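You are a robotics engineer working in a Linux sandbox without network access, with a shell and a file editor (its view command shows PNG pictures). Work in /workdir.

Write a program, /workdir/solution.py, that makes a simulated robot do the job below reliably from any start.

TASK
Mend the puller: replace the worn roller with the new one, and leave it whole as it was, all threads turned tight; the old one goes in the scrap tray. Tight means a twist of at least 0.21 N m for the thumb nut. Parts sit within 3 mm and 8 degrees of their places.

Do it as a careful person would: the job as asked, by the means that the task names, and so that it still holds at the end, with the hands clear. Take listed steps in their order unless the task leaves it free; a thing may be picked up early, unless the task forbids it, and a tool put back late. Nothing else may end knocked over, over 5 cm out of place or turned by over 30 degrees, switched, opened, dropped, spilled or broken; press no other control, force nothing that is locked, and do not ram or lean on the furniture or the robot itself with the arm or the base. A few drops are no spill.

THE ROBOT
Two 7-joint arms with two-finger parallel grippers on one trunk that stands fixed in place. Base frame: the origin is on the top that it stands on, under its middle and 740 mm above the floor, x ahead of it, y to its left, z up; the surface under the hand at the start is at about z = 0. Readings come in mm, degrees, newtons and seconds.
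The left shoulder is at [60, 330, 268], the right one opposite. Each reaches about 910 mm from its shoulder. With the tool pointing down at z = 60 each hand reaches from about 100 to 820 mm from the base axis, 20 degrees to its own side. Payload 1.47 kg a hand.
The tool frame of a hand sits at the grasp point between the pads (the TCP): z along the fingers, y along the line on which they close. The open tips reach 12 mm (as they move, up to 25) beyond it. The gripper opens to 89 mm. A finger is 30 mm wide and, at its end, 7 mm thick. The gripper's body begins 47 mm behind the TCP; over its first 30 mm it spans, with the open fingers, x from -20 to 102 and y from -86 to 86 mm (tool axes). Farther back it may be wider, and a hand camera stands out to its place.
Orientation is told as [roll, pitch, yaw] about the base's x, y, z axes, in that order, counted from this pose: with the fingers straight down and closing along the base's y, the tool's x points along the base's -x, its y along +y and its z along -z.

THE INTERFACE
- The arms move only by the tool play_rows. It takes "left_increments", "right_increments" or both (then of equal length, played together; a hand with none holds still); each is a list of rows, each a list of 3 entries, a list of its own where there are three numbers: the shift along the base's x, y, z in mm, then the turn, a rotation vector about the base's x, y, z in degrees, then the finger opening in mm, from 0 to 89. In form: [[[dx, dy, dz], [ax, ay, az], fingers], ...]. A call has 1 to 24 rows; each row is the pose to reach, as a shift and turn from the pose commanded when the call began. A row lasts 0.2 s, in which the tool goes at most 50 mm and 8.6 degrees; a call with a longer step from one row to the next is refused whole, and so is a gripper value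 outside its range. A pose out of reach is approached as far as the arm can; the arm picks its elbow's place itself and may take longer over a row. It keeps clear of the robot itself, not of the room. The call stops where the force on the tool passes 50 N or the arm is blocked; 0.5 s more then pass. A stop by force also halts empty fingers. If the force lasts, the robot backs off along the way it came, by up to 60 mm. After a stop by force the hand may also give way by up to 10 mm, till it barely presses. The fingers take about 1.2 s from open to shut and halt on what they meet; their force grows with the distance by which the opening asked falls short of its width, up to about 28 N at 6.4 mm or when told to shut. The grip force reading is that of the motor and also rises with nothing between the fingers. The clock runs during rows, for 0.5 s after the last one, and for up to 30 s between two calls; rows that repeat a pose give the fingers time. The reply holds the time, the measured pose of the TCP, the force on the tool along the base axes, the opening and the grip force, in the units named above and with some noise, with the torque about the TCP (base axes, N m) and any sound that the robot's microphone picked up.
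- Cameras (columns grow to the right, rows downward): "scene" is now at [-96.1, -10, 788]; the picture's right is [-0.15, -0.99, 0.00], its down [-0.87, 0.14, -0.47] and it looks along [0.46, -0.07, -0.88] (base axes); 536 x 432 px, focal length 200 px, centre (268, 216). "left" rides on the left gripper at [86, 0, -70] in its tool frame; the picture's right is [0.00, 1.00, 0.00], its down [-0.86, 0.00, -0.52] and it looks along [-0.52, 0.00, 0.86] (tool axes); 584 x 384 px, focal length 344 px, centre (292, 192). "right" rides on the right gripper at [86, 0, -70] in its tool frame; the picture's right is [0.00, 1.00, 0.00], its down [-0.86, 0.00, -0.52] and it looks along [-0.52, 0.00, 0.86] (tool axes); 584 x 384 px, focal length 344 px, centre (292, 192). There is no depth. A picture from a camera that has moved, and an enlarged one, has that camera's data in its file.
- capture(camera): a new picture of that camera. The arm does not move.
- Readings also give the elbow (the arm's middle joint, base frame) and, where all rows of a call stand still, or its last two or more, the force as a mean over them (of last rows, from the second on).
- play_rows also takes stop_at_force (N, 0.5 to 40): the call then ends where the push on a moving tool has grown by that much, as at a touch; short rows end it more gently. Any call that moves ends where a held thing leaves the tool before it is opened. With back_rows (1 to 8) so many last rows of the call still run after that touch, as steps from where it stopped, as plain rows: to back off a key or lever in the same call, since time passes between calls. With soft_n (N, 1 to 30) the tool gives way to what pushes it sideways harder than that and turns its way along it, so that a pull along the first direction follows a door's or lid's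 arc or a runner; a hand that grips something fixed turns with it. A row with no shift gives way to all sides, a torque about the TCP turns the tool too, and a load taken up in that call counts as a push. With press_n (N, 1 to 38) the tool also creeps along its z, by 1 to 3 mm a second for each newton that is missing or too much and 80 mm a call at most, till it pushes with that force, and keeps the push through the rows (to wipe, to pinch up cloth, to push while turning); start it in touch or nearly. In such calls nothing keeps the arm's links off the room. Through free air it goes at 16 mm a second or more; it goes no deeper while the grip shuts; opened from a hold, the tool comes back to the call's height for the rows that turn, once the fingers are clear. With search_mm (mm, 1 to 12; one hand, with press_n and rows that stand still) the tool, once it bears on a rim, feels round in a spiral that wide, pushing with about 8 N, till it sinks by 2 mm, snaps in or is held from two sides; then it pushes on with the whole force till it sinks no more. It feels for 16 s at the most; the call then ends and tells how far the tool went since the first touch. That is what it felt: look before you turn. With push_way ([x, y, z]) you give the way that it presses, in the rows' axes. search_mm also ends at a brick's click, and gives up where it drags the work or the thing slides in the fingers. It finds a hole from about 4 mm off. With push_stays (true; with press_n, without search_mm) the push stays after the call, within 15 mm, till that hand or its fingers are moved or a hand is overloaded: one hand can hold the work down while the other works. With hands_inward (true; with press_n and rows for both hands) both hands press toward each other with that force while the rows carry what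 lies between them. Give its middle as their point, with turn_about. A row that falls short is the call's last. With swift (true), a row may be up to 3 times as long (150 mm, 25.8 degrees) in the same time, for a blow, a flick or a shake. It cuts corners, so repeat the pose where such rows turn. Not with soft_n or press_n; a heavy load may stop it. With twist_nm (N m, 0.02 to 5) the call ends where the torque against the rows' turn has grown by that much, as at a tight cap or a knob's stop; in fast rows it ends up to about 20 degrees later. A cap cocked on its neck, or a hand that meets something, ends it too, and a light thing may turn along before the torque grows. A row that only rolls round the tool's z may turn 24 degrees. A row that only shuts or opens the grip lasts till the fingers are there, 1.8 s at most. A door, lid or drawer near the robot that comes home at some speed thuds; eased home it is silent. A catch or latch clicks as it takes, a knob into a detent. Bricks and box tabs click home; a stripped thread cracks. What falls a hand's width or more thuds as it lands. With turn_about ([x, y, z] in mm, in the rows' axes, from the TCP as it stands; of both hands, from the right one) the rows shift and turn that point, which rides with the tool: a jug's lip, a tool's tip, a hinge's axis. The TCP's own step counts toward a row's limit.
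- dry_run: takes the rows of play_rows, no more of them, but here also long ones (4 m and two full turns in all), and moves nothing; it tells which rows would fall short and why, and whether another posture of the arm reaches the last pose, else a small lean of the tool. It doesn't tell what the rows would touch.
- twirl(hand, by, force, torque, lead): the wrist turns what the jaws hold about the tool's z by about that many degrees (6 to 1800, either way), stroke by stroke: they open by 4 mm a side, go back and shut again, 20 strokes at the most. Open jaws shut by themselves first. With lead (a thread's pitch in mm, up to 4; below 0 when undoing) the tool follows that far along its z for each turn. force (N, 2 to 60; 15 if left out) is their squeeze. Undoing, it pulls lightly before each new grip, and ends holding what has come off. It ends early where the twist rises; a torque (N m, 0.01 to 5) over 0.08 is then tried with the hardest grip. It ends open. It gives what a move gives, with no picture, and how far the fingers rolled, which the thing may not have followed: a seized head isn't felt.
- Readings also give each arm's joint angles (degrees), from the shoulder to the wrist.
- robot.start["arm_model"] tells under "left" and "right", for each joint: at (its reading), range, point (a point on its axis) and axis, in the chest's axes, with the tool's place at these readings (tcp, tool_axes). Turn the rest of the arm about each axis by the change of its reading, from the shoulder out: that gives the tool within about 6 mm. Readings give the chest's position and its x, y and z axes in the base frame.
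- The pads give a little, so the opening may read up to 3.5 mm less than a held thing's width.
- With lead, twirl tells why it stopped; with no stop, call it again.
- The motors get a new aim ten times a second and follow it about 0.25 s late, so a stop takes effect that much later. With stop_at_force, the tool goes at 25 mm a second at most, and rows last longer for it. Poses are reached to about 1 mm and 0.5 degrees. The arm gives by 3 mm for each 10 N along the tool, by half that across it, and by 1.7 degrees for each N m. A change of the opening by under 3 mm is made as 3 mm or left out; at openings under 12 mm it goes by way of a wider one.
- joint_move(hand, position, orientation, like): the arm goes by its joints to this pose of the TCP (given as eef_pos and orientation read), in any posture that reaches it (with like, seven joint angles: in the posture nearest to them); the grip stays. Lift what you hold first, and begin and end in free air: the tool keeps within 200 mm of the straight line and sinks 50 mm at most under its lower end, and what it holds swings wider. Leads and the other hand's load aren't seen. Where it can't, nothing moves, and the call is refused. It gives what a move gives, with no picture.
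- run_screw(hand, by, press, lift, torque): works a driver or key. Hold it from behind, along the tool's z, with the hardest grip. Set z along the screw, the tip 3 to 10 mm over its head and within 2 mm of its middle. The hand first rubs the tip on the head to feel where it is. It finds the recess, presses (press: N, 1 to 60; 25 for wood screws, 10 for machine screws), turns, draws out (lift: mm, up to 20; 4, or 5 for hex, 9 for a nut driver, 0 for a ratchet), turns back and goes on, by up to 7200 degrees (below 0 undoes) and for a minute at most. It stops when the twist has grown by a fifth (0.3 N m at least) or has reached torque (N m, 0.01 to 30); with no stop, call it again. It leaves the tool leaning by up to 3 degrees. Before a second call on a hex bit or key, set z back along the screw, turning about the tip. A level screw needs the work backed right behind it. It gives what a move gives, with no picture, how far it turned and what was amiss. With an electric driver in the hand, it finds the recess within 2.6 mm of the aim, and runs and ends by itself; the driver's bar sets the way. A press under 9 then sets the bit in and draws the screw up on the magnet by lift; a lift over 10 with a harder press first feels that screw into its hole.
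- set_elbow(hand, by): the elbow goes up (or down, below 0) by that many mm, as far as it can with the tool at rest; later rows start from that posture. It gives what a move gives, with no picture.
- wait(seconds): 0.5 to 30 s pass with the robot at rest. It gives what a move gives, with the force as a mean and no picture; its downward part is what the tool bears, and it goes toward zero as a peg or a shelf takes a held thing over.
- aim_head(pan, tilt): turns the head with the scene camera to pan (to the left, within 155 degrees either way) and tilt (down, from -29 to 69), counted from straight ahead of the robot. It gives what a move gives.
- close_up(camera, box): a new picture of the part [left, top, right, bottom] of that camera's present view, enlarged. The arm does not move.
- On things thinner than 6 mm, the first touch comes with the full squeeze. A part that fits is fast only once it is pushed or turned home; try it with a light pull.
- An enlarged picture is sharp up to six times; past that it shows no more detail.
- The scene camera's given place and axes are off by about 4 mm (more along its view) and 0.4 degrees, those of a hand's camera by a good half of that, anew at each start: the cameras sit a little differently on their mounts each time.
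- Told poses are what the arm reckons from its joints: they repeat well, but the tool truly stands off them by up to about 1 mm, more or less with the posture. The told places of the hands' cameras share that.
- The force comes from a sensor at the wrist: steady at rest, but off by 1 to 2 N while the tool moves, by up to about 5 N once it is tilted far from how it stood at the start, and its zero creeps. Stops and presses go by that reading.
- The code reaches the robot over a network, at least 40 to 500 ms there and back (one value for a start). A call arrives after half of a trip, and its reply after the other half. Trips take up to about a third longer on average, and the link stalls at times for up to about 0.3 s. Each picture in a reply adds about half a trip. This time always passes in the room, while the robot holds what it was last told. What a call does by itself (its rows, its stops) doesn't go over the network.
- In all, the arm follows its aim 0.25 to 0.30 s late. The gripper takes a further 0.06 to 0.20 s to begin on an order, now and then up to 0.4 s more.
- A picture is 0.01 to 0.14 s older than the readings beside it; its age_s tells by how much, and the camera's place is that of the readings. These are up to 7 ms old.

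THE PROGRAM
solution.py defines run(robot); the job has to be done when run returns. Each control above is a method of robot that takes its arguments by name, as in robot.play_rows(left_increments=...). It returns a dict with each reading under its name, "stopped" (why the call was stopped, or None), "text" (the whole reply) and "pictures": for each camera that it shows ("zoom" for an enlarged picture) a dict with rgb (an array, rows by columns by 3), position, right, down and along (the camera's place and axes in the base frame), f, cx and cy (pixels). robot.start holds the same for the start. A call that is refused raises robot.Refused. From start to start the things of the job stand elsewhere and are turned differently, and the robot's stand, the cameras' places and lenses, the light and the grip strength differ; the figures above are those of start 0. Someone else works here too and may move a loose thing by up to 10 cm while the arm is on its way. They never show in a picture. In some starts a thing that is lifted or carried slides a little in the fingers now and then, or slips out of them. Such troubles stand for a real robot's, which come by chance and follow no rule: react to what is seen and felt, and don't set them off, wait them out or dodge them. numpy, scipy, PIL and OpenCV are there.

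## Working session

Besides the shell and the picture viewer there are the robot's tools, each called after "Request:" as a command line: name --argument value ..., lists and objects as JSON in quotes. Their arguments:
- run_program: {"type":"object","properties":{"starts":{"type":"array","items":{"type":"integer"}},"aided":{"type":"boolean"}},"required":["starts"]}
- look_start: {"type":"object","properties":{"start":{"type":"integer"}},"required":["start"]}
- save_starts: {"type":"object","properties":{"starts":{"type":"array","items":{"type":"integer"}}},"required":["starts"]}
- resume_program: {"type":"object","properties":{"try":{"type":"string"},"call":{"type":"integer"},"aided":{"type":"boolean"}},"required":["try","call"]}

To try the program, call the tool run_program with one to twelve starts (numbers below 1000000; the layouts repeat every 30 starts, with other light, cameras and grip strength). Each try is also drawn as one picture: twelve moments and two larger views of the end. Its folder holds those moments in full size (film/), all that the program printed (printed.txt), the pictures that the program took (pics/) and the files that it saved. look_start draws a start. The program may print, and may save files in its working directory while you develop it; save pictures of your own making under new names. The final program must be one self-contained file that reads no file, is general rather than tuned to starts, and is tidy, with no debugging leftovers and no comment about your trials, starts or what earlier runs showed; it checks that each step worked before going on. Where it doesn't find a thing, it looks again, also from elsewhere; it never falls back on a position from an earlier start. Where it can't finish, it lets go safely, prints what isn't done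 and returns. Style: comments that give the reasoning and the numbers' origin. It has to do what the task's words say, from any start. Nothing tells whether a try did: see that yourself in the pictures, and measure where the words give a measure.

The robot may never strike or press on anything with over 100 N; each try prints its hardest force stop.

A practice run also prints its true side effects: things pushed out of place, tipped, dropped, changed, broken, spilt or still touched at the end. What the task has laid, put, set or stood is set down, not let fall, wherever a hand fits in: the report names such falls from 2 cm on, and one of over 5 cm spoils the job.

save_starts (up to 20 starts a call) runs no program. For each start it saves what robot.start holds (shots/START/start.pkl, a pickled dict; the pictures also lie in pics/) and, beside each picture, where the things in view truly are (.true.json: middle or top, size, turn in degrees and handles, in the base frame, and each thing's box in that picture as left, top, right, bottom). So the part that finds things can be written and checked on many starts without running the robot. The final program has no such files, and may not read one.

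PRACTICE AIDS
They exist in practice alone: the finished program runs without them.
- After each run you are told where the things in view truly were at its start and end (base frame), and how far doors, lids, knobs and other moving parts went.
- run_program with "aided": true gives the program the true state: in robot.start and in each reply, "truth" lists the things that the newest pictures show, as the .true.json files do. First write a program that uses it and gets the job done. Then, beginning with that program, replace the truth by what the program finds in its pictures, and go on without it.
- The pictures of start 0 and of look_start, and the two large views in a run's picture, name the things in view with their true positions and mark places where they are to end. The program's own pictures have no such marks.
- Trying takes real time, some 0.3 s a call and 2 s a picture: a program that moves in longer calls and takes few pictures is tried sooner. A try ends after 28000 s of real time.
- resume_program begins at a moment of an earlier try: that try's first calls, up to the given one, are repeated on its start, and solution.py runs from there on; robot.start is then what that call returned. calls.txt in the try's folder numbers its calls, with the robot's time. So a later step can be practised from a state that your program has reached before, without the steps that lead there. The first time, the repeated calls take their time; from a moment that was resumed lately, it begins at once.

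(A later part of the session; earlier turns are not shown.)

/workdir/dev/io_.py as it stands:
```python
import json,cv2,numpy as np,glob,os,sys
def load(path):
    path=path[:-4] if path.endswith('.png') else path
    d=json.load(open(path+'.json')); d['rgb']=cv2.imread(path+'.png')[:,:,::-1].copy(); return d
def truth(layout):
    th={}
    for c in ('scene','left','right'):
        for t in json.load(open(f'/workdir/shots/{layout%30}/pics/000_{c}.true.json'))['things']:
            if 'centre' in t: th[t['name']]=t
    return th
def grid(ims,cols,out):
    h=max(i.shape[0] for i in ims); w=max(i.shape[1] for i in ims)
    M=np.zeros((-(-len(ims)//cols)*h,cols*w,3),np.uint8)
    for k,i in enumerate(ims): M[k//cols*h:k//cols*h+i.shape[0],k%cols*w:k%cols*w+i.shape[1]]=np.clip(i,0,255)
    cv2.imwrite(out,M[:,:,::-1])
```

```bash
cd /workdir; sed -n '331,$p' src/f_job.py; cat build.sh dev/harness.py dev/lg.sh; cat /tmp/ed.py
```

```text
    def set_down(self, arm, hand):
        """Lowers the load till it rests, and lets go; not if something holds it up early."""
        grip = arm.load
        if arm.sink(hand, 12, 5) > 15:
            return False
        pose = arm.pose * grip.held
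        grip.part.form = grip.form
        grip.part.pose = Pose.level(*pose.at[:2], grip.form.height, pose.yaw)
        arm.let_go()
        return True

    def put_down(self, arm):
        """Sets the load on a free place of the bench that it can be carried to low down."""
        blocked = []
        for hand in self.free_places(arm):
            way = self.way(arm, hand.raised(CLEAR))
            low = all(pose.at[2] < max(hand.at[2] + CLEAR, arm.aim.at[2]) + 2 for pose in way)
            if low and all(gap(hand.at, at) > 80 for at in blocked) and arm.reaches(way + [hand]):
                arm.go(*way)
                if self.set_down(arm, hand):
                    return
                blocked.append(hand.at)
        raise Failure(f"there is no room to put the {arm.load.part.name} down")

    def fetch(self, part):
        """Gets the part into a final grip, by way of a free place on the bench where need be."""
        for _ in range(TRIES):
            arm = self.pick(part) if part.pose else self.lift_off(part)
            if self.is_final(arm, arm.load):
                return arm
            self.put_down(arm)
        raise Failure(f"the {part.name} cannot be got into a good grip")

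    # ---- taking apart

    def reach_down(self, part, yaw):
        """Brings the open fingers round a part in the puller, and gives the grip."""
        arm = self.main
        hand, grip = part.grasp(Pose.level(*(self.puller * part.seat).at, yaw), part.shape)
        self.travel(arm, hand.at_height(HOVER))
        arm.fingers(grip.opening)
        arm.go(hand.raised(45))
        if arm.sink(hand, 5) > 2.5:
            raise Failure(f"the fingers do not get round the {part.name}")
        return grip

    def regrip(self, nut, wrist, height):
        """Lets the nut go, swings the hand back and grips again, height over the nut's seat."""
        arm = self.main
        hand, grip = nut.grasp(arm.hand_at((self.puller * nut.seat).at + height * UP, wrist), NUT)
        arm.fingers(grip.width + 10)
        if abs(wrist - arm.wrist(arm.aim)) > 3:
            arm.roll(wrist - arm.wrist(arm.aim), hand.at[2] - arm.aim.at[2])
        if np.linalg.norm(arm.aim.at - hand.at) > 0.3 or arm.aim.tilt > 0.3:
            arm.go(hand)
        if not arm.grip(grip):
            raise Dropped(nut)

    def unscrew(self, nut):
        """Turns the nut off in strokes, the hand rising with the thread, till a pull frees it."""
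        arm = self.main
        self.reach_down(nut, arm.hand_at((self.puller * nut.seat).at, STROKE_FROM).yaw)
        height = 0.0
        for _ in range(25):         # 10 strokes do if the fingers never slip
            self.regrip(nut, STROKE_FROM, height)
            arm.roll(STROKE, STROKE_RISE)
            if abs(arm.read("moment")[2]) < 0.1:        # else it is still fast and they slipped
                height = min(height + STROKE_RISE, THREAD + 0.5)
            if height > THREAD:
                before = arm.read("contact_force")[2]
                arm.play([np.r_[2.5 * UP, 0, 0, 0]])    # against the thread that makes 8 N
                if before - arm.read("contact_force")[2] < 3:
                    return self.draw_off(arm)
        raise Failure("a thumb nut does not come off")

    def draw_off(self, arm):
        """Draws the load up till it is clear of its pins, giving way to them."""
        clear = CLEAR + arm.load.form.height - arm.load.held.at[2]
        for _ in range(TRIES):
            if not arm.feel((clear - arm.aim.at[2]) * UP):
                return arm
            arm.give_way()
        raise Failure(f"the {arm.load.part.name} sticks")

    def lift_off(self, part):
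        if part.shape is NUT:
            return self.unscrew(part)
        if not self.main.grip(self.reach_down(part, self.main.along(self.puller).yaw)):
            raise Dropped(part)
        return self.draw_off(self.main)

    def take_off(self, part):
        if part.pose is None:
            self.put_down(self.lift_off(part))

    def in_tray(self, part):
        middle = part.pose.back(-part.form.height / 2).at
        return np.all(np.abs(self.tray.pose.inverse().place(middle)[:2]) < TRAY.body[0, :2])

    def see_tray(self, arm):
        """Hovers over the tray's middle, wherever someone may have pushed it."""
        for _ in range(TRIES):
            hand = arm.along(self.tray.pose.at_height(HOVER))
            self.travel(arm, hand)
            if not self.look(arm, self.tray, 130):
                self.search(self.tray)
            elif gap(self.tray.pose.at, hand.at) < 12:
                return
        raise Failure("the scrap tray cannot be reached")

    def scrap(self, worn):
        """Sets the worn roller in the tray, and sees that the tray is still round it."""
        for _ in range(TRIES):
            arm = self.fetch(worn)
            self.see_tray(arm)
            floor = arm.aim.at_height(TRAY_FLOOR + arm.load.form.height - arm.load.held.at[2])
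            if not self.set_down(arm, floor):
                self.put_down(arm)
            self.see_tray(arm)
            if self.in_tray(worn):
                return
        raise Failure("the worn roller cannot be set in the tray")

    # ---- putting together

    def in_hand(self, arm):
        """Measures the load's pose in the hand; gives it (None if not seen) and the hand's own."""
        view, shape = arm.view(), arm.load.form
        guess = view.hand * arm.load.held
        if shape is not BRIDGE:
            view = enlarge(self.robot, arm.side, view, guess, shape.radius + 8)
        if abs(guess.at[2] - shape.height) < 2:         # it still stands on the bench
            guess = Pose.level(*guess.at[:2], shape.height, guess.yaw)
        pose, _, quality = fit([view], shape, guess, STANDING)
        held = shape.turned_like(view.hand.inverse() * pose, ORIGIN)
        return held if quality > 0.65 else None, view.hand

    def offer(self, part):
        """Fetches a part and holds it just over its pins; gives the hand's pose for its seat."""
        seat = self.puller * part.seat
        over = PIN_TOPS[part.shape] + 8 - (seat.at[2] - part.shape.height)
        for _ in range(TRIES):
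            arm = self.fetch(part)
            held, _ = self.in_hand(arm)
            if held:
                arm.load.held = held
                easy = (arm.hand_at(seat.at, STROKE_FROM + STROKE) if part.shape is NUT
                        else arm.along(self.puller))
                hand = part.shape.turned_like(seat, easy) * held.inverse()
                hand = Pose.level(*hand.at, hand.yaw)
                self.travel(arm, hand.at_height(CLEAR + part.shape.height - held.at[2]))
                arm.go(hand.raised(over))
                now, seen = self.in_hand(arm)
                if now and gap(now.at, held.at) < 0.7:
                    miss = seat.at - (seen * now).at    # a third of it is this landing's scatter
                    return Pose.level(*(arm.aim.at + 0.7 * miss)[:2], hand.at[2], hand.yaw)
            self.put_down(arm)          # it has slid in the fingers: grip it afresh
        raise Failure(f"the {part.name} keeps sliding in the fingers")

    def lower(self, goal, slow, beyond, nudges):
        """Lowers the load over its pins; where it is held up, it is lifted and nudged."""
        arm = self.main
        arm.go(goal.at_height(arm.aim.at[2]))
        for nudge in nudges:
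            if arm.sink(goal, slow, beyond) < 2:
                return
            arm.go(arm.aim.raised(3), goal.nudged(nudge).at_height(arm.aim.at[2] + 3))
        self.draw_off(arm)
        raise Failure(f"the {arm.load.part.name} does not go down")

    def check_seated(self, part):
        height = self.inspect(part)
        if height is None:
            self.search(part)
        if height is None or height > 2:
            raise Failure(f"the {part.name} is not in its seat")

    def fit_roller(self, roller):
        hand = self.offer(roller)
        self.lower(hand.raised(55), 15, 0, SHIFTS)      # over the shaft's tip
        self.lower(hand, 28, 3, TWISTS)                 # over the hexagon, its lowest 20 mm
        self.main.let_go()
        self.check_seated(roller)

    def fit_bridge(self, bridge):
        self.lower(self.offer(bridge), 30, 3, SHIFTS)
        self.main.let_go()
        self.check_seated(bridge)

    def screw_on(self, nut):
        arm, height = self.main, THREAD
        self.lower(self.offer(nut).raised(THREAD), 15, 3, SHIFTS)
        for _ in range(25):
            stopped = arm.roll(-STROKE, -STROKE_RISE, twist_nm=0.1)
            height = max(height - STROKE_RISE, 0)
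            if stopped:
                seen = self.height_on_pins(arm.view(), nut)
                if seen is not None and seen < 1:
                    self.tighten(arm, nut)
                    return self.check_seated(nut)
            self.regrip(nut, STROKE_FROM + STROKE, height)
        raise Failure("a thumb nut does not screw down")

    def tighten(self, arm, nut):
        for torque in TORQUES:
            self.regrip(nut, 240, 0)
            arm.reply = self.robot.twirl(hand=arm.side, by=90, force=28, torque=torque, lead=PITCH)
            arm.aim, arm.opening = arm.pose, float(arm.read("grip_width"))
            if "rose to the torque" in arm.reply["text"]:
                return arm.let_go()
        raise Failure("a thumb nut does not get tight")

    # ---- the whole

    def empty_hands(self):
        """Lets go of what is held: in place if it is on its pins, else on the bench."""
        for arm in self.arms:
            if arm.load:
                part, pose = arm.load.part, arm.pose * arm.load.held
                if gap(pose.at, (self.puller * part.seat).at) < 4 \
                        and pose.at[2] - part.shape.height < PIN_TOPS[part.shape] - 4:
                    arm.let_go()
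                else:
                    self.put_down(arm)
            arm.fingers(arm.opening or 64)
            arm.rise()

    def attempt(self, step, *parts):
        """Does a step, and begins it again from the state that a mishap has left."""
        failures, lost = 0, None
        for _ in range(2 * TRIES):
            try:
                self.empty_hands()
                if lost and self.inspect(lost) is None:     # else it has dropped onto its pins
                    self.search(lost)
                lost = None
                return step(*parts)
            except Dropped as dropped:
                lost, = dropped.args
            except (Failure, self.robot.Refused):
                failures += 1
                if failures == 3:
                    raise
        raise Failure("things keep slipping out of the fingers")

    def steps(self):
        first, second = self.nuts
        return [("find the parts", self.survey),
                ("take the first nut off", self.take_off, first),
                ("take the second nut off", self.take_off, second),
                ("take the bridge off", self.take_off, self.bridge),
                ("put the worn roller in the tray", self.scrap, self.worn),
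                ("fit the new roller", self.fit_roller, self.new),
                ("fit the bridge", self.fit_bridge, self.bridge),
                ("screw the first nut tight", self.screw_on, first),
                ("screw the second nut tight", self.screw_on, second)]


def run(robot):
    job = Job(robot)
    steps = job.steps()
    try:
        while steps:
            job.attempt(*steps[0][1:])
            steps.pop(0)
        print("The puller is mended.")
    except (Failure, robot.Refused) as trouble:
        print(f"Stopped, as {trouble}. Not done: " + "; ".join(step[0] for step in steps))
    for wind_up in [job.empty_hands] + [arm.park for arm in job.arms]:
        try:
            wind_up()
        except (Failure, Dropped, robot.Refused) as trouble:
            print(f"The hands are not clear: {trouble}")
#!/bin/bash
cd /workdir
cat src/[a-z]_*.py > solution.py
[ "$1" != final ] && cat dev/harness.py >> solution.py
[ -n "$2" ] && cat $2 >> solution.py
python -c "import ast;ast.parse(open('solution.py').read())" && wc -l solution.py


# ======================================================== development harness (not in the final file)
import time as _time, traceback as _tb
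np.set_printoptions(precision=2, suppress=True, linewidth=200)
_log = open("log.txt", "w")
_S = {"n": 0, "t": 0.0, "truth": {}, "job": None}
def _L(*a):
    print("%4d %6.1f" % (_S["n"], _S["t"]), *a, file=_log, flush=True)
def _fmt(x):
    if isinstance(x, Pose): return "<%.2f %.2f %.2f y%.1f t%.1f>" % (*x.at, x.yaw, x.tilt)
    if isinstance(x, Arm): return x.side
    if isinstance(x, Part): return x.name
    if isinstance(x, Shape): return {NUT: "NUT", ROLLER: "ROLLER", BRIDGE: "BRIDGE", PULLER: "PULLER", TRAY: "TRAY"}.get(x, "LYING")
    if isinstance(x, (tuple, list)): return "(" + " ".join(map(_fmt, x)) + ")"
    if isinstance(x, float): return "%.2f" % x
    if isinstance(x, View): return "view"
    if isinstance(x, Grip): return "grip" + _fmt((x.form, x.held, float(x.width)))
    if isinstance(x, Job): return ""
    if callable(x): return "fn"
    return str(x)
class _Spy:
    def __init__(s, robot): s._r = robot; s.start = robot.start; s.Refused = robot.Refused
    def __getattr__(s, name):
        f = getattr(s._r, name)
        def call(**k):
            _S["n"] += 1
            try: r = f(**k)
            except s.Refused as e:
                _L("  REFUSED", name, e); raise
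            _S["t"] = r.get("t", _S["t"])
            side = k.get("hand") or ("left" if "left_increments" in k else "right" if "right_increments" in k else None)
            opts = {a: b for a, b in k.items() if not a.endswith("increments")}
            if name == "dry_run":
                _L("  dry", side, r["text"][:220].replace("\n", " "))
            elif side and side + "_eef_pos" in r:
                rows = k.get(side + "_increments")
                extra = [l[:150] for l in r["text"].split("\n") if not l.startswith(("t:", "left_", "right_", "chest", "head pan", "left joints", "right joints"))]
                _L("  ", name[:4], side[0], "%d %s %s %g" % (len(rows), np.round(rows[-1][0], 1).tolist(), np.round(rows[-1][1], 1).tolist(), rows[-1][2]) if rows else "", opts or "",
                   "->", r[side + "_eef_pos"], r[side + "_orientation"], "F", r[side + "_contact_force"], "M", r[side + "_moment"][2],
                   "w", r[side + "_grip_width"], "j137", [round(r[side + "_joint angles"][i]) for i in (0, 2, 6)], extra or "")
            else:
                _L("  ", name, opts, "; ".join("%s %s y%s t%s" % (t["name"], t["centre"], t["yaw"], t["tilt"]) for t in r.get("truth", [])
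                   if "centre" in t and _S["truth"].get((t["name"], tuple(t["centre"]))) != (t["yaw"], t["tilt"])))
                for t in r.get("truth", []):
                    if "centre" in t: _S["truth"][t["name"], tuple(t["centre"])] = (t["yaw"], t["tilt"])
            return r
        return call
def _wrap(owner, name, enter=False):
    f = getattr(owner, name) if owner else globals()[name]
    def g(*a, **k):
        if enter: _L(">>", name, _fmt(a))
        try: r = f(*a, **k)
        except Exception as e:
            _L("!!", name, type(e).__name__, _fmt(e.args)); raise
        if name == "fit": _L("   fit", _fmt(a[1]), _fmt(r[0]), "q%.2f" % r[2], r[1] if len(a) > 4 else "")
        elif name == "go": _L("   land", a[0].pose.at - a[-1].at)
        elif r is not None: _L("<<", name, _fmt(a), "=", _fmt(r))
        return r
    if owner: setattr(owner, name, g)
    else: globals()[name] = g
for _n in ("fit", "find_leaflet"): _wrap(None, _n)
for _n in ("go", "sink"): _wrap(Arm, _n)
for _n, _f in list(vars(Job).items()):
    if callable(_f) and _n not in ("__init__", "steps", "along", "on_leaflet", "could_be", "pillars", "use", "regrip", "way", "above", "travel", "free_places", "empty_hands", "attempt", "is_final"):
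        _wrap(Job, _n, _n not in ("look", "in_hand", "height_on_pins", "best_grasp", "in_tray"))
_run = run
def run(robot):
    try: _run(_Spy(robot))
    except Exception:
        _L(_tb.format_exc()); print(_tb.format_exc()[-600:])
    print("t=%.0f calls=%d" % (_S["t"], _S["n"]))
#!/bin/bash
# lg.sh RUN FROM TO [width]
awk -v a=$2 -v b=$3 '$1>=a && $1<=b' /workdir/runs/$1/log.txt | sed -e 's/, / /g' -e 's/\.0\([] ]\)/\1/g' -e "s/'stop_at_force': 4/SF/" -e 's/the force on the tool changed[^]]*/TOUCH/' -e 's/  */ /g' | cut -c1-${4:-200}
def sub(path, old, new, count=1):
    path='/workdir/src/'+path if '/' not in path else path
    s=open(path).read(); assert old in s, (path, old); open(path,'w').write(s.replace(old,new,count))
def between(path, a, b, new):
    path='/workdir/src/'+path if '/' not in path else path
    s=open(path).read(); i=s.index(a); j=s.index(b,i+1); open(path,'w').write(s[:i]+new+s[j:])
```

```bash
cd /workdir; ls runs; for s in 1 4 16 5 3; do echo "=== $s"; grep -E '!!|thud|>> (put_down|search|fetch|scrap|fit_|screw_on|take_off)' runs/019_start$s/log.txt | cut -c1-130 | awk '{printf "%s | ", $0} END {print ""}' | sed 's/  */ /g' | cut -c1-1800; done
```

```text
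003_start0
004_start0
005_start0
006_start0
007_start0
008_start0
009_start0
010_start0
011_start0
012_start0
013_start1
013_start10
013_start12
013_start16
013_start2
013_start21
013_start22
013_start25
013_start27
013_start29
013_start3
013_start7
014_start0
014_start12
014_start16
014_start2
014_start25
014_start3
015_start0
015_start12
015_start2
015_start3
016_start0
016_start1
016_start12
016_start16
016_start2
016_start3
017_start3
018_start3
019_start1
019_start16
019_start17
019_start3
019_start4
019_start5
019_start6
019_start7
=== 1
 11 22.8 >> search ( scrap tray (view view)) | 12 22.8 >> search ( new roller (view view)) | 24 42.2 >> take_off ( thumb nut) | 71 136.8 >> put_down ( right) | 76 151.5 >> take_off ( thumb nut) | 121 244.9 >> put_down ( right) | 126 258.6 >> take_off ( bridge) | 131 267.8 >> put_down ( right) | 136 281.0 >> scrap ( worn roller) | 136 281.0 >> fetch ( worn roller) | 152 312.4 >> fit_roller ( new roller) | 152 312.4 >> fetch ( new roller) | 222 401.5 !! lower Failure (the new roller does not go down) | 222 401.5 !! fit_roller Failure (the new roller does not go down) | 222 401.5 >> put_down ( right) | 229 416.6 >> fit_roller ( new roller) | 229 416.6 >> fetch ( new roller) | 315 517.8 !! lower Failure (the new roller does not go down) | 315 517.8 !! fit_roller Failure (the new roller does not go down) | 315 517.8 >> put_down ( right) | 322 532.3 >> fit_roller ( new roller) | 322 532.3 >> fetch ( new roller) | 352 569.6 >> fit_bridge ( bridge) | 352 569.6 >> fetch ( bridge) | 373 598.1 >> screw_on ( thumb nut) | 373 598.1 >> fetch ( thumb nut) | 386 617.0 play r 14 [149.5, 81.7, -0.0] [0.1, -0.0, 101.5] 0 -> [281.9, 62.2, 149.5] [-0.1, 0.0, -37.4] F [0.9, -0.1, 0.0] M | 386 617.0 !! go Dropped (thumb nut) | 386 617.0 !! offer Dropped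 (thumb nut) | 386 617.0 !! screw_on Dropped (thumb nut) | 390 621.8 >> search ( thumb nut) | 398 636.0 >> screw_on ( thumb nut) | 398 636.0 >> fetch ( thumb nut) | 416 663.4 >> put_down ( right) | 422 679.1 >> fetch ( thumb nut) | 487 804.3 >> screw_on ( thumb nut) | 487 804.3 >> fetch ( thumb nut) | 
=== 4
 12 28.9 >> search ( scrap tray (view view)) | 13 28.9 >> search ( new roller (view view)) | 25 51.2 >> take_off ( thumb nut) | 72 146.4 >> put_down ( right) | 77 161.6 >> take_off ( thumb nut) | 122 250.1 >> put_down ( right) | 127 265.8 >> take_off ( bridge) | 132 276.0 >> put_down ( right) | 137 289.9 >> scrap ( worn roller) | 137 289.9 >> fetch ( worn roller) | 151 323.0 >> fit_roller ( new roller) | 151 323.0 >> fetch ( new roller) | 165 341.9 !! go Dropped (new roller) | 165 341.9 !! offer Dropped (new roller) | 165 341.9 !! fit_roller Dropped (new roller) | 169 346.5 >> search ( new roller) | 177 360.2 >> fit_roller ( new roller) | 177 360.2 >> fetch ( new roller) | 197 391.5 >> put_down ( right) | 200 395.8 play r 8 [130.5, -53.3, -0.0] [-0.0, 0.1, 8.6] 0 -> [360.1, 79.2, 176.1] [-0.1, 0.2, -79.3] F [0.3, -0.3, -0.2] M | 200 395.8 !! go Dropped (new roller) | 200 395.8 !! put_down Dropped (new roller) | 200 395.8 !! offer Dropped (new roller) | 200 395.8 !! fit_roller Dropped (new roller) | 204 400.4 >> search ( new roller) | 214 413.9 >> fit_roller ( new roller) | 214 413.9 >> fetch ( new roller) | 225 441.8 >> put_down ( right) | 255 483.1 >> put_down ( right) | 263 500.7 >> fetch ( new roller) | 293 531.8 >> put_down ( right) | 301 547.5 >> fetch ( new roller) | 327 581.6 >> fit_bridge ( bridge) | 327 581.6 >> fetch ( bridge) | 350 613.6 >> screw_on ( thumb nut) | 350 613.6 >> fetch ( thumb nut) | 418 747.8 >> screw_on ( thumb nut) | 418 747.8 >> fetch ( thumb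 nut) | 430 765.2 !! go Dropped (thumb nut) | 430 765.2 !! offer Dropped (thumb nut) | 430 765.2 !! screw_on Dropped (thumb nut) | 434 770.2 >> search ( thumb nut) | 442 786.7 >> screw_on ( thumb nut) | 442 786.7 >> fetch ( thumb nut) | 
=== 16
 12 22.1 >> search ( scrap tray (view view)) | 13 22.1 >> search ( new roller (view view)) | 25 42.9 >> take_off ( thumb nut) | 72 136.1 >> put_down ( right) | 77 150.8 >> take_off ( thumb nut) | 122 238.5 >> put_down ( right) | 127 253.2 >> take_off ( bridge) | 132 262.9 >> put_down ( right) | 149 301.6 >> scrap ( worn roller) | 149 301.6 >> fetch ( worn roller) | 163 334.9 >> fit_roller ( new roller) | 163 334.9 >> fetch ( new roller) | 190 372.4 >> fit_bridge ( bridge) | 190 372.4 >> fetch ( bridge) | 208 407.2 >> put_down ( left) | 230 466.5 >> put_down ( right) | 249 499.6 !! go Dropped (bridge) | 249 499.6 !! offer Dropped (bridge) | 249 499.6 !! fit_bridge Dropped (bridge) | 253 503.7 >> search ( bridge) | 261 519.2 >> fit_bridge ( bridge) | 261 519.2 >> fetch ( bridge) | 274 552.0 >> put_down ( left) | 309 630.2 >> screw_on ( thumb nut) | 309 630.2 >> fetch ( thumb nut) | 378 762.8 >> screw_on ( thumb nut) | 378 762.8 >> fetch ( thumb nut) | 
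=== 5
 10 23.4 >> search ( scrap tray (view view)) | 11 23.4 >> search ( new roller (view view)) | 23 45.6 >> take_off ( thumb nut) | 70 145.7 >> put_down ( right) | 75 160.7 >> take_off ( thumb nut) | 120 255.2 >> put_down ( right) | 125 270.5 >> take_off ( bridge) | 130 280.4 >> put_down ( right) | 135 294.5 >> scrap ( worn roller) | 135 294.5 >> fetch ( worn roller) | 149 327.3 >> fit_roller ( new roller) | 149 327.3 >> fetch ( new roller) | 185 378.6 >> fit_bridge ( bridge) | 185 378.6 >> fetch ( bridge) | 206 410.1 >> screw_on ( thumb nut) | 206 410.1 >> fetch ( thumb nut) | 272 552.5 >> screw_on ( thumb nut) | 272 552.5 >> fetch ( thumb nut) | 
=== 3
 9 17.1 >> search ( scrap tray (view view)) | 10 17.1 >> search ( new roller (view view)) | 22 39.0 >> take_off ( thumb nut) | 69 131.3 >> put_down ( right) | 74 146.1 >> take_off ( thumb nut) | 119 236.1 >> put_down ( right) | 124 252.5 >> take_off ( bridge) | 129 261.9 >> put_down ( right) | 134 275.5 >> scrap ( worn roller) | 134 275.5 >> fetch ( worn roller) | 148 306.3 >> fit_roller ( new roller) | 148 306.3 >> fetch ( new roller) | 174 343.5 >> fit_bridge ( bridge) | 174 343.5 >> fetch ( bridge) | 195 373.2 >> screw_on ( thumb nut) | 195 373.2 >> fetch ( thumb nut) | 261 497.0 >> screw_on ( thumb nut) | 261 497.0 >> fetch ( thumb nut) | 
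```

```bash
cd /workdir; for s in 6 7 17; do echo "=== $s"; grep -E '!!|thud|>> (put_down|search|fetch|scrap|fit_|screw_on|take_off)' runs/019_start$s/log.txt | cut -c1-130 | awk '{printf "%s | ", $0} END {print ""}' | sed 's/  */ /g' | cut -c1-3000; done
```

```text
=== 6
 11 21.5 >> search ( scrap tray (view view)) | 12 21.5 >> search ( new roller (view view)) | 24 41.7 >> take_off ( thumb nut) | 71 137.2 >> put_down ( right) | 77 155.1 >> take_off ( thumb nut) | 122 241.9 >> put_down ( right) | 127 260.2 >> take_off ( bridge) | 132 270.6 >> put_down ( right) | 137 284.6 >> scrap ( worn roller) | 137 284.6 >> fetch ( worn roller) | 151 316.4 >> fit_roller ( new roller) | 151 316.4 >> fetch ( new roller) | 177 353.2 >> fit_bridge ( bridge) | 177 353.2 >> fetch ( bridge) | 198 382.6 >> screw_on ( thumb nut) | 198 382.6 >> fetch ( thumb nut) | 211 401.0 play r 18 [-110.9, 181.4, -0.0] [0.2, 0.1, 128.2] 0 -> [305.4, -37.1, 148.6] [0.3, -0.2, -77.3] F [0.5, 0.4, 0.1] | 211 401.0 !! go Dropped (thumb nut) | 211 401.0 !! offer Dropped (thumb nut) | 211 401.0 !! screw_on Dropped (thumb nut) | 215 405.3 >> search ( thumb nut) | 224 418.2 >> screw_on ( thumb nut) | 224 418.2 >> fetch ( thumb nut) | 248 457.1 >> put_down ( right) | 254 474.4 >> fetch ( thumb nut) | 265 489.3 >> put_down ( right) | 271 505.5 >> fetch ( thumb nut) | 302 542.7 >> put_down ( right) | 308 559.9 >> fetch ( thumb nut) | 366 626.5 >> put_down ( right) | 372 642.9 >> fetch ( thumb nut) | 383 657.8 >> put_down ( right) | 389 674.0 >> fetch ( thumb nut) | 400 688.3 >> put_down ( right) | 406 704.3 !! offer Failure (the thumb nut keeps sliding in the fingers) | 406 704.3 !! screw_on Failure (the thumb nut keeps sliding in the fingers) | 406 704.3 >> screw_on ( thumb nut) | 406 704.3 >> fetch ( thumb nut) |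 437 740.0 >> put_down ( right) | 443 756.3 >> fetch ( thumb nut) | 474 792.8 >> put_down ( right) | 480 808.9 >> fetch ( thumb nut) | 528 865.7 >> put_down ( right) | 534 881.9 >> fetch ( thumb nut) | 565 916.8 >> put_down ( right) | 571 932.6 >> fetch ( thumb nut) | 612 977.1 >> put_down ( right) | 618 993.4 >> fetch ( thumb nut) | 639 1018.1 >> put_down ( right) | 645 1033.8 !! offer Failure (the thumb nut keeps sliding in the fingers) | 645 1033.8 !! screw_on Failure (the thumb nut keeps sliding in the fingers) | 645 1033.8 >> screw_on ( thumb nut) | 645 1033.8 >> fetch ( thumb nut) | 656 1047.5 >> put_down ( right) | 662 1063.0 >> fetch ( thumb nut) | 673 1077.7 >> put_down ( right) | 681 1095.1 >> fetch ( thumb nut) | 692 1109.4 >> put_down ( right) | 698 1125.5 >> fetch ( thumb nut) | 806 1248.7 !! lower Failure (the thumb nut does not go down) | 806 1248.7 !! screw_on Failure (the thumb nut does not go down) | 806 1248.7 >> put_down ( right) | 
=== 7
 12 23.2 >> search ( scrap tray (view view)) | 13 23.2 >> search ( new roller (view view)) | 25 43.4 >> take_off ( thumb nut) | 73 137.5 >> put_down ( right) | 78 154.3 >> take_off ( thumb nut) | 123 242.3 >> put_down ( right) | 128 257.6 >> take_off ( bridge) | 133 267.1 >> put_down ( right) | 140 282.6 >> scrap ( worn roller) | 140 282.6 >> fetch ( worn roller) | 154 313.4 >> fit_roller ( new roller) | 154 313.4 >> fetch ( new roller) | 234 413.7 !! lower Failure (the new roller does not go down) | 234 413.7 !! fit_roller Failure (the new roller does not go down) | 234 413.7 >> put_down ( right) | 239 427.0 >> fit_roller ( new roller) | 239 427.0 >> fetch ( new roller) | 301 500.6 !! lower Failure (the new roller does not go down) | 301 500.6 !! fit_roller Failure (the new roller does not go down) | 301 500.6 >> put_down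 ( right) | 306 513.8 >> fit_roller ( new roller) | 306 513.8 >> fetch ( new roller) | 376 598.7 !! lower Failure (the new roller does not go down) | 376 598.7 !! fit_roller Failure (the new roller does not go down) | 376 598.7 >> put_down ( right) | 
=== 17
 10 20.9 >> search ( scrap tray (view view)) | 11 20.9 >> search ( new roller (view view)) | 23 41.2 >> take_off ( thumb nut) | 70 139.0 >> put_down ( right) | 77 155.6 >> take_off ( thumb nut) | 122 249.5 >> put_down ( right) | 124 253.5 play r 15 [100.1, 211.5, 0.0] [-0.0, -0.0, -111.5] 0 -> [367.4, 169.8, 148.8] [-0.2, -0.1, -105.5] F [-0.6, 0.0, 0 | 124 253.5 !! go Dropped (thumb nut) | 124 253.5 !! put_down Dropped (thumb nut) | 124 253.5 !! take_off Dropped (thumb nut) | 128 258.3 >> search ( thumb nut) | 136 274.0 >> take_off ( thumb nut) | 136 274.0 >> take_off ( bridge) | 143 292.2 >> put_down ( right) | 148 306.6 >> scrap ( worn roller) | 148 306.6 >> fetch ( worn roller) | 166 343.9 >> fit_roller ( new roller) | 166 343.9 >> fetch ( new roller) | 194 385.1 >> fit_bridge ( bridge) | 194 385.1 >> fetch ( bridge) | 215 417.1 >> screw_on ( thumb nut) | 215 417.1 >> fetch ( thumb nut) | 298 570.7 >> screw_on ( thumb nut) | 298 570.7 >> fetch ( thumb nut) | 309 587.7 >> put_down ( right) | 315 606.0 >> fetch ( thumb nut) | 376 674.5 !! pick Failure (the thumb nut cannot be picked up) | 376 674.5 !! fetch Failure (the thumb nut cannot be picked up) | 376 674.5 !! offer Failure (the thumb nut cannot be picked up) | 376 674.5 !! screw_on Failure (the thumb nut cannot be picked up) | 376 674.5 >> screw_on ( thumb nut) | 376 674.5 >> fetch ( thumb nut) | 414 717.7 >> put_down ( right) | 420 733.7 >> fetch ( thumb nut) | 431 746.8 >> put_down ( right) | 437 761.4 >> fetch ( thumb nut) | 448 774.3 >> put_down ( right)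 | 454 789.3 >> fetch ( thumb nut) | 470 808.7 >> put_down ( right) | 476 824.6 >> fetch ( thumb nut) | 487 837.7 >> put_down ( right) | 493 852.5 >> fetch ( thumb nut) | 504 865.5 >> put_down ( right) | 510 880.6 !! offer Failure (the thumb nut keeps sliding in the fingers) | 510 880.6 !! screw_on Failure (the thumb nut keeps sliding in the fingers) | 510 880.6 >> screw_on ( thumb nut) | 510 880.6 >> fetch ( thumb nut) | 542 916.7 >> put_down ( right) | 544 919.0 !! go Dropped (thumb nut) | 544 919.0 !! put_down Dropped (thumb nut) | 544 919.0 !! offer Dropped (thumb nut) | 544 919.0 !! screw_on Dropped (thumb nut) | 548 924.8 >> search ( thumb nut) | 556 938.7 >> screw_on ( thumb nut) | 556 938.7 >> fetch ( thumb nut) | 565 953.5 >> search ( thumb nut) | 566 956.2 !! go Failure (the right arm does not reach [367. 180. 330.]) | 566 956.2 !! overview Failure (the right arm does not reach [367. 180. 330.]) | 566 956.2 !! find Failure (the right arm does not reach [367. 180. 330.]) | 566 956.2 !! search Failure (the right arm does not reach [367. 180. 330.]) | 566 956.2 !! approach Failure (the right arm does not reach [367. 180. 330.]) | 566 956.2 !! pick Failure (the right arm does not reach [367. 180. 330.]) | 566 956.2 !! fetch Failure (the right arm does not reach [367. 180. 330.]) | 566 956.2 !! offer Failure (the right arm does not reach [367. 180. 330.]) | 566 956.2 !! screw_on Failure (the right arm does not reach [367. 180. 330
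```

```bash
cd /workdir; dev/lg.sh 019_start7 154 200 230 | grep -v " land " | cut -c1-230
```

```text
 154 313.4 capture {'camera': 'right'} worn roller [260 -208 34] y-94 t0
 154 313.4 fit TRAY <260.25 -210.04 40.00 y86.1 t0.0> q1.00 
 154 313.4 << look ( right scrap tray 130) = True
 154 313.4 << in_tray ( worn roller) = True
 154 313.4 >> fit_roller ( new roller)
 154 313.4 >> offer ( new roller)
 154 313.4 >> fetch ( new roller)
 154 313.4 >> pick ( new roller)
 155 313.4 dry right every row is in reach
 155 313.4 << best_grasp ( new roller ()) = (right 180 0)
 155 313.4 >> approach ( right new roller 180 0)
 156 317.9 play r 15 [-140.2 342 0.1] [-0 0 -33] 64 -> [119.8 131.9 179.7] [-0.1 0.1 -127.2] F [-0.5 -0.3 0] M 0.02 w 63.6 j137 [-16 92 8] 
 157 317.9 capture {'camera': 'right'} 
 157 317.9 fit ROLLER <119.29 133.14 60.00 y53.6 t0.0> q1.00 
 158 317.9 close_up {'camera': 'right' 'box': [219 100 361 193]} 
 158 317.9 fit ROLLER <119.24 132.82 60.00 y52.5 t0.0> q0.99 
 158 317.9 << look ( right new roller 130) = True
 159 319.3 play r 1 [-0.5 0.7 0] [-0 -0 -0.3] 64 -> [119.6 132.9 180.3] [-0.2 0.2 -127.2] F [-0.8 0.2 -0.1] M 0.02 w 63.6 j137 [-17 92 8] 
 160 323.1 play r 2 [-0 -0 -77] [0 0 0] 64 {SF.0} -> [119.4 133.1 102.6] [-0.1 0.1 -127.7] F [-0.8 0 -0.1] M 0.02 w 63.6 j137 [-28 107 3] 
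 160 323.1 << sink (right <119.24 132.82 103.00 y-127.5 t0.0>) = -0.40
 161 323.1 capture {'camera': 'right'} 
 161 323.1 fit ROLLER <119.26 132.62 60.00 y52.7 t0.0> q1.00 
 162 323.1 close_up {'camera': 'right' 'box': [204 163 385 281]} 
 162 323.1 fit ROLLER <119.25 132.56 60.00 y51.6 t0.0> q0.90 
 162 323.1 << look ( right new roller 20) = True
 163 324.2 play r 1 [-0.1 -0.3 0] [-0.1 -0 -1] 64 -> [119.2 132.8 102.9] [-0.2 0.2 -128.5] F [-0.9 0 0.2] M 0.02 w 63.6 j137 [-28 106 4] 
 163 324.2 << approach ( right new roller 180 0) = True
 164 327.7 play r 6 [-0 -0 -50] [0 0 0] 64 {SF.0} -> [119.8 132.5 52.7] [-0.1 0.2 -128.5] F [-0.1 0.1 0.4] M 0.03 w 63.6 j137 [-35 116 -1] 
 164 327.7 << sink (right <119.25 132.56 53.00 y-128.4 t0.0> 5) = -0.30
 165 329.7 play r 1 [0 0 0] [0 0 0] 0 -> [119 132.6 52.9] [-0.1 0.2 -128.5] F [-0.4 0.4 0.6] M 0.02 w 43.3 j137 [-35 116 -1] 
 165 329.7 << pick ( new roller) = right
 165 329.7 << fetch ( new roller) = right
 166 329.7 capture {'camera': 'right'} new roller [118 133 30] y-68 t0
 167 329.7 close_up {'camera': 'right' 'box': [172 223 418 384]} 
 167 329.7 fit ROLLER <118.10 132.62 60.00 y-128.3 t0.0> q0.90 
 167 329.7 << in_hand ( right) = (<0.25 -0.32 6.95 y0.2 t0.3> <118.51 132.65 53.05 y-128.5 t0.3>)
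 168 332 play r 7 [-0 0 122.1] [-0 -0 -0] 0 -> [119 132.8 175.1] [-0.1 0.2 -128.4] F [-0.4 0.2 -1.2] M 0.02 w 43.3 j137 [-17 93 9] 
 169 334.1 play r 7 [111.6 -49.5 -0] [-0.1 -0 38.3] 0 -> [229.7 82.9 174.8] [0.2 0.1 -90.4] F [-1.3 0.3 -1] M 0.02 w 43.3 j137 [-19 84 -32] 
 170 335.3 play r 2 [0.3 0.1 -21.9] [-0 0.1 0.1] 0 -> [230.8 83 152.6] [0.1 0 -90.3] F [-0.6 0.1 -1.2] M 0.02 w 43.3 j137 [-30 96 -32] 
 171 335.3 capture {'camera': 'right'} new roller [231 84 130] y-30 t0
 172 335.3 close_up {'camera': 'right' 'box': [171 223 416 384]} 
 172 335.3 fit ROLLER <230.62 83.21 159.62 y-89.5 t0.3> q0.88 
 172 335.3 << in_hand ( right) = (<0.30 -0.43 6.87 y0.8 t0.3> <231.08 83.52 152.75 y-90.3 t0.2>)
 172 335.3 << offer ( new roller) = <230.67 82.87 75.05 y-90.1 t0.0>
 172 335.3 >> lower ( <230.67 82.87 130.05 y-90.1 t0.0> 15 0 ([0.87 0.5 0. 0. 0. 0. ] [0. 1. 0. 0. 0. 0.] [-0.87 0.5 0. 0. 0. 0. ] [-0.87 -0.5 0. 0. 0. 0. ] [-0. -1. 0. 0. 0. 0.] [ 0.87 -0.5 0. 0. 0. 0. ] [1.73 1. 0. 0. 0. 0. ] [0
 173 336.5 play r 1 [-0.1 -0.2 0] [0 0 0.1] 0 -> [231 83 153.5] [0.2 0.1 -90.3] F [-0.8 0 -1.2] M 0.02 w 43.3 j137 [-30 95 -32] 
 174 340.4 play r 16 [-0 -0 -23] [0 0 0] 0 {SF.0} -> [231.2 82.6 130.1] [0.2 0.1 -90.3] F [-0.7 -0.1 -1.1] M 0.03 w 43.3 j137 [-38 103 -36] 
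 174 340.4 << sink (right <230.67 82.87 130.05 y-90.1 t0.0> 15 0) = 0.05
 174 340.4 >> lower ( <230.67 82.87 75.05 y-90.1 t0.0> 28 3 ([0 0 0 0 0 5] [ 0 0 0 0 0 -5] [ 0 0 0 0 0 10] [ 0 0 0 0 0 -10] [ 0 0 0 0 0 15] [ 0 0 0 0 0 -15] [ 0 0 0 0 0 20] [ 0 0 0 0 0 -20] [ 0 0 0 0 0 25] [ 0 0 0 0 0 -25] [ 0 0 0
 175 341.4 play r 1 [-0.1 -0 0] [-0 0.1 0.1] 0 -> [230.5 83.4 129.8] [0 0 -90] F [-0.6 -0.2 -0.7] M 0.02 w 43.3 j137 [-38 104 -36] 
 176 344.5 play r 19 [-0 -0 -57.9] [0 0 0] 0 {SF.0} -> [230.8 82.5 96.2] [-0.1 -0.3 -90.1] F [-0.7 0.6 -1.2] M 0.02 w 43.3 j137 [-46 112 -41] ["stopped in row 7 (right hand): TOUCH]
 177 345.3 play r 1 [-0.1 0.1 0] [0 0 0] 0 -> [230.8 82.8 95.4] [-0.2 -0.5 -90.1] F [-0.8 -2.1 -0.6] M 0.02 w 43.3 j137 [-46 113 -41] 
 178 346.4 play r 18 [-0 -0 -24.1] [0 0 0] 0 {SF.0} -> [230.8 82.7 95.4] [-0.2 -0.4 -90.1] F [-0.9 -1.4 -0.1] M 0.03 w 43.3 j137 [-46 112 -41] ["stopped in row 2 (right hand): TOUCH]
 179 347.2 play r 1 [-0.1 -0.2 0] [0 0 0] 0 -> [230.8 82.6 95.3] [-0.2 -0.4 -90.1] F [-1 -1.4 0.5] M 0.02 w 43.3 j137 [-46 112 -41] 
 180 349.2 play r 18 [-0 -0 -23.3] [0 0 0] 0 {SF.0} -> [230.7 82.4 89] [-0.1 -0.3 -90.1] F [-0.7 -0.2 -1.3] M 0.02 w 43.3 j137 [-47 114 -42] ["stopped in row 7 (right hand): TOUCH]
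 181 350.1 play r 1 [-0.1 -0 0] [0 0 0] 0 -> [230.7 82.4 89] [-0.1 -0.3 -90.1] F [-0.7 -0.2 -1.2] M 0.02 w 43.3 j137 [-47 114 -42] 
 182 351.5 play r 17 [-0 -0 -16.9] [0 0 0] 0 {SF.0} -> [230.6 82.4 87.6] [-0.2 -0.3 -90.1] F [-0.1 -0.7 -1.5] M 0.03 w 43.3 j137 [-47 114 -42] ["stopped in row 4 (right hand): TOUCH]
 183 352.3 play r 1 [-0 -0.1 0] [0 0 0] 0 -> [230.6 82.4 87.7] [-0.2 -0.3 -90.1] F [-0.3 -0.8 -1.3] M 0.02 w 43.3 j137 [-48 114 -42] 
 184 353.5 play r 16 [-0 -0 -15.5] [0 0 0] 0 {SF.0} -> [230.6 82.4 87.2] [-0.1 -0.3 -90.1] F [-0.2 0 -1.8] M 0.03 w 43.3 j137 [-48 114 -42] ["stopped in row 3 (right hand): TOUCH]
 184 353.5 << sink (right <230.67 82.87 75.05 y-90.1 t0.0> 28 3) = 12.15
 185 354.4 play r 1 [0 0 3] [-0 -0 -0] 0 -> [230.5 82.6 89.1] [-0.2 -0.5 -90.1] F [-0.6 -2.1 -2.5] M 0.02 w 43.3 j137 [-47 114 -42] 
 186 355.2 play r 1 [0.1 0.4 0.3] [0.4 -0.1 5] 0 -> [230.7 81.8 89.4] [0 0.3 -86.4] F [-2.1 -4.6 -1.6] M -0.62 w 43.3 j137 [-47 114 -46] 
 187 356.3 play r 18 [-0 -0 -17.9] [0 0 0] 0 {SF.0} -> [230.8 81.7 89.4] [-0.2 0.3 -86.4] F [-1.8 -5 0] M -0.31 w 43.3 j137 [-47 114 -46] ["stopped in row 2 (right hand): TOUCH]
 187 356.3 << sink (right <230.67 82.87 75.05 y-90.1 t0.0> 28 3) = 14.35
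 188 357.1 play r 1 [-0 -0 3] [0 -0 0] 0 -> [230.7 81.6 89.4] [0 0.4 -86.2] F [-0.8 -4.2 -6.8] M -0.47 w 43.3 j137 [-47 114 -46] 
 189 358.1 play r 2 [-0.1 1.2 0.9] [-0.3 -0.1 -8.8] 0 -> [230.7 82.6 92.7] [-0.1 -0.5 -93.8] F [-1.1 -5.3 -1.6] M 0.04 w 43.3 j137 [-46 112 -39] 
 190 359.4 play r 18 [-0 -0 -20.4] [0 0 0] 0 {SF.0} -> [230.8 83 92.7] [-0.2 -0.9 -93.8] F [-0.9 -4.6 0.3] M 0.02 w 43.3 j137 [-46 112 -39] ["stopped in row 3 (right hand): TOUCH]
 190 359.4 << sink (right <230.67 82.87 75.05 y-90.1 t0.0> 28 3) = 17.65
 191 360.2 play r 1 [0 0 3] [-0 -0 -0] 0 -> [230.2 82.6 93.7] [0.3 -0.4 -93.7] F [-0.2 -4.6 -3.8] M 0.04 w 43.3 j137 [-45 112 -38] 
 192 361.2 play r 2 [0.1 -0 0.6] [0.8 -0 13.7] 0 -> [230.3 82.4 95.6] [0.2 0.1 -80.3] F [-0.1 -5.5 -1.4] M -0.02 w 43.3 j137 [-46 113 -50] 
 193 362.4 play r 18 [-0 -0 -23.6] [0 0 0] 0 {SF.0} -> [230.3 82.7 95.2] [0.1 0.2 -80.2] F [0.2 -3.2 -2.2] M 0.01 w 43.3 j137 [-47 113 -50] ["stopped in row 3 (right hand): TOUCH]
 193 362.4 << sink (right <230.67 82.87 75.05 y-90.1 t0.0> 28 3) = 20.15
 194 363.3 play r 1 [-0 -0 3] [0 -0 -0] 0 -> [230.2 82.9 96.8] [0.1 0.5 -80.2] F [0.1 -4.7 -3.9] M 0.03 w 43.3 j137 [-46 113 -50] 
 195 364.5 play r 3 [0.4 0.1 0.4] [-0.3 0.1 -19.9] 0 -> [230.7 82.8 98] [0 0 -100] F [-0.3 -4.9 -2.8] M 0.02 w 43.3 j137 [-43 109 -33] 
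 196 365.5 play r 18 [-0 -0 -26.1] [0 0 0] 0 {SF.0} -> [230.7 82.8 98] [0 0.1 -100] F [-1.1 -5.1 1.2] M 0.01 w 43.3 j137 [-43 109 -33] ["stopped in row 2 (right hand): TOUCH]
 196 365.5 << sink (right <230.67 82.87 75.05 y-90.1 t0.0> 28 3) = 22.95
 197 366.4 play r 1 [0 -0 3] [0 0 0] 0 -> [230.7 83 98.5] [0 0 -100] F [0.1 -4.5 -3.9] M 0.02 w 43.3 j137 [-43 109 -33] 
 198 367.8 play r 4 [-0 0 0.8] [-0.1 -0 24.9] 0 -> [230.2 83.1 100] [0 0 -75.3] F [-2.1 -5.6 -2.2] M 0.01 w 43.3 j137 [-46 113 -54] 
 199 369 play r 18 [-0 -0 -28.6] [0 0 0] 0 {SF.0} -> [230.2 83.1 99.8] [0.2 0.1 -75.3] F [-0.8 -3.6 -1.8] M 0.02 w 43.3 j137 [-46 113 -54] ["stopped in row 3 (right hand): TOUCH]
 199 369 << sink (right <230.67 82.87 75.05 y-90.1 t0.0> 28 3) = 24.75
 200 369.8 play r 1 [-0 0 3] [-0 0 0] 0 -> [230.4 83.3 101.7] [0.1 0.1 -75.3] F [-2 -3.4 -3.6] M 0.01 w 43.3 j137 [-46 112 -54] 
```

```bash
cd /workdir; ls runs/019_start7 runs/019_start7/pics | head -80 | tr '\n' ' '; cat dev/v.py
```

```text
runs/019_start7: calls.txt film film.png log.txt pics printed.txt solution.py  runs/019_start7/pics: 000_left.json 000_left.png 000_right.json 000_right.png 000_scene.json 000_scene.png 014_scene.json 014_scene.png 015_zoom.json 015_zoom.png 016_zoom.json 016_zoom.png 017_zoom.json 017_zoom.png 018_zoom.json 018_zoom.png 024_right.json 024_right.png 028_right.json 028_right.png 031_right.json 031_right.png 182_right.json 182_right.png 187_right.json 187_right.png 191_right.json 191_right.png 192_zoom.json 192_zoom.png 195_right.json 195_right.png 196_zoom.json 196_zoom.png 200_right.json 200_right.png 201_zoom.json 201_zoom.png 206_right.json 206_right.png 207_zoom.json 207_zoom.png 281_right.json 281_right.png 282_zoom.json 282_zoom.png 285_right.json 285_right.png 286_zoom.json 286_zoom.png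 291_right.json 291_right.png 292_zoom.json 292_zoom.png 296_right.json 296_right.png 297_zoom.json 297_zoom.png 352_right.json 352_right.png 353_zoom.json 353_zoom.png 356_right.json 356_right.png 357_zoom.json 357_zoom.png 361_right.json 361_right.png 362_zoom.json 362_zoom.png import sys; sys.path.insert(0,'/workdir/dev')
from io_ import *
for f in sorted(glob.glob('/workdir/src/[a-z]_*.py')): exec(compile(open(f).read(),f,'exec'))
R='/workdir/runs/'
def draw(view,shape,pose,crop=True,size=400,txt=''):
    px=view.project(pose.place(shape.face[:,:3]))
    if crop:
        c=(px.min(0)+px.max(0))/2; h=(px.max(0)-px.min(0)).max()*0.65
    else: c=view.size/2; h=view.size[0]/2
    k=size/(2*h); M=np.array([[k,0,size/2-k*c[0]],[0,k,size/2-k*c[1]]])
    im=cv2.warpAffine(view.rgb,M,(size,size),flags=cv2.INTER_CUBIC)
    for p in px: cv2.circle(im,tuple(np.clip(np.round((M@[*p,1])*16),-1e5,1e5).astype(int).tolist()),16,(255,0,255),-1,cv2.LINE_AA,4)
    cv2.putText(im,txt,(3,14),0,0.45,(0,0,0),3); cv2.putText(im,txt,(3,14),0,0.45,(255,255,255),1)
    return im
def ps(p): return '%.2f %.2f %.2f yaw %.2f tilt %.1f'%(*p.at,p.yaw,p.tilt)
import re
np.set_printoptions(precision=2,suppress=True,linewidth=200)
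def campose(p): return Pose(np.array(p['position']),Rotation.from_matrix(np.array([p['right'],p['down'],p['along']]).T))
def shots(run):
    """(call number, file, last poses by side, following log lines) for each picture of a run"""
    files=[f for f in sorted(glob.glob(R+run+'/pics/*.png'),key=lambda f:int(os.path.basename(f).split('_')[0])) if not os.path.basename(f).startswith('000_')]
    last={};out=[]
    for l in open(R+run+'/log.txt').read().split('\n'):
        m=re.search(r'(?:play|twir) (\w).*-> (\[.*?\]) (\[.*?\])',l)
        if m: last[m.group(1)]=Pose(np.array(eval(m.group(2))),Rotation.from_euler('xyz',eval(m.group(3)),degrees=True))
        if re.search(r"^ *\d+ +[\d.]+ +(capture|close_up) ",l) and len(out)<len(files): out.append((int(l.split()[0]),files[len(out)],dict(last),[l]))
        elif out: out[-1][3].append(l)
    return out
```

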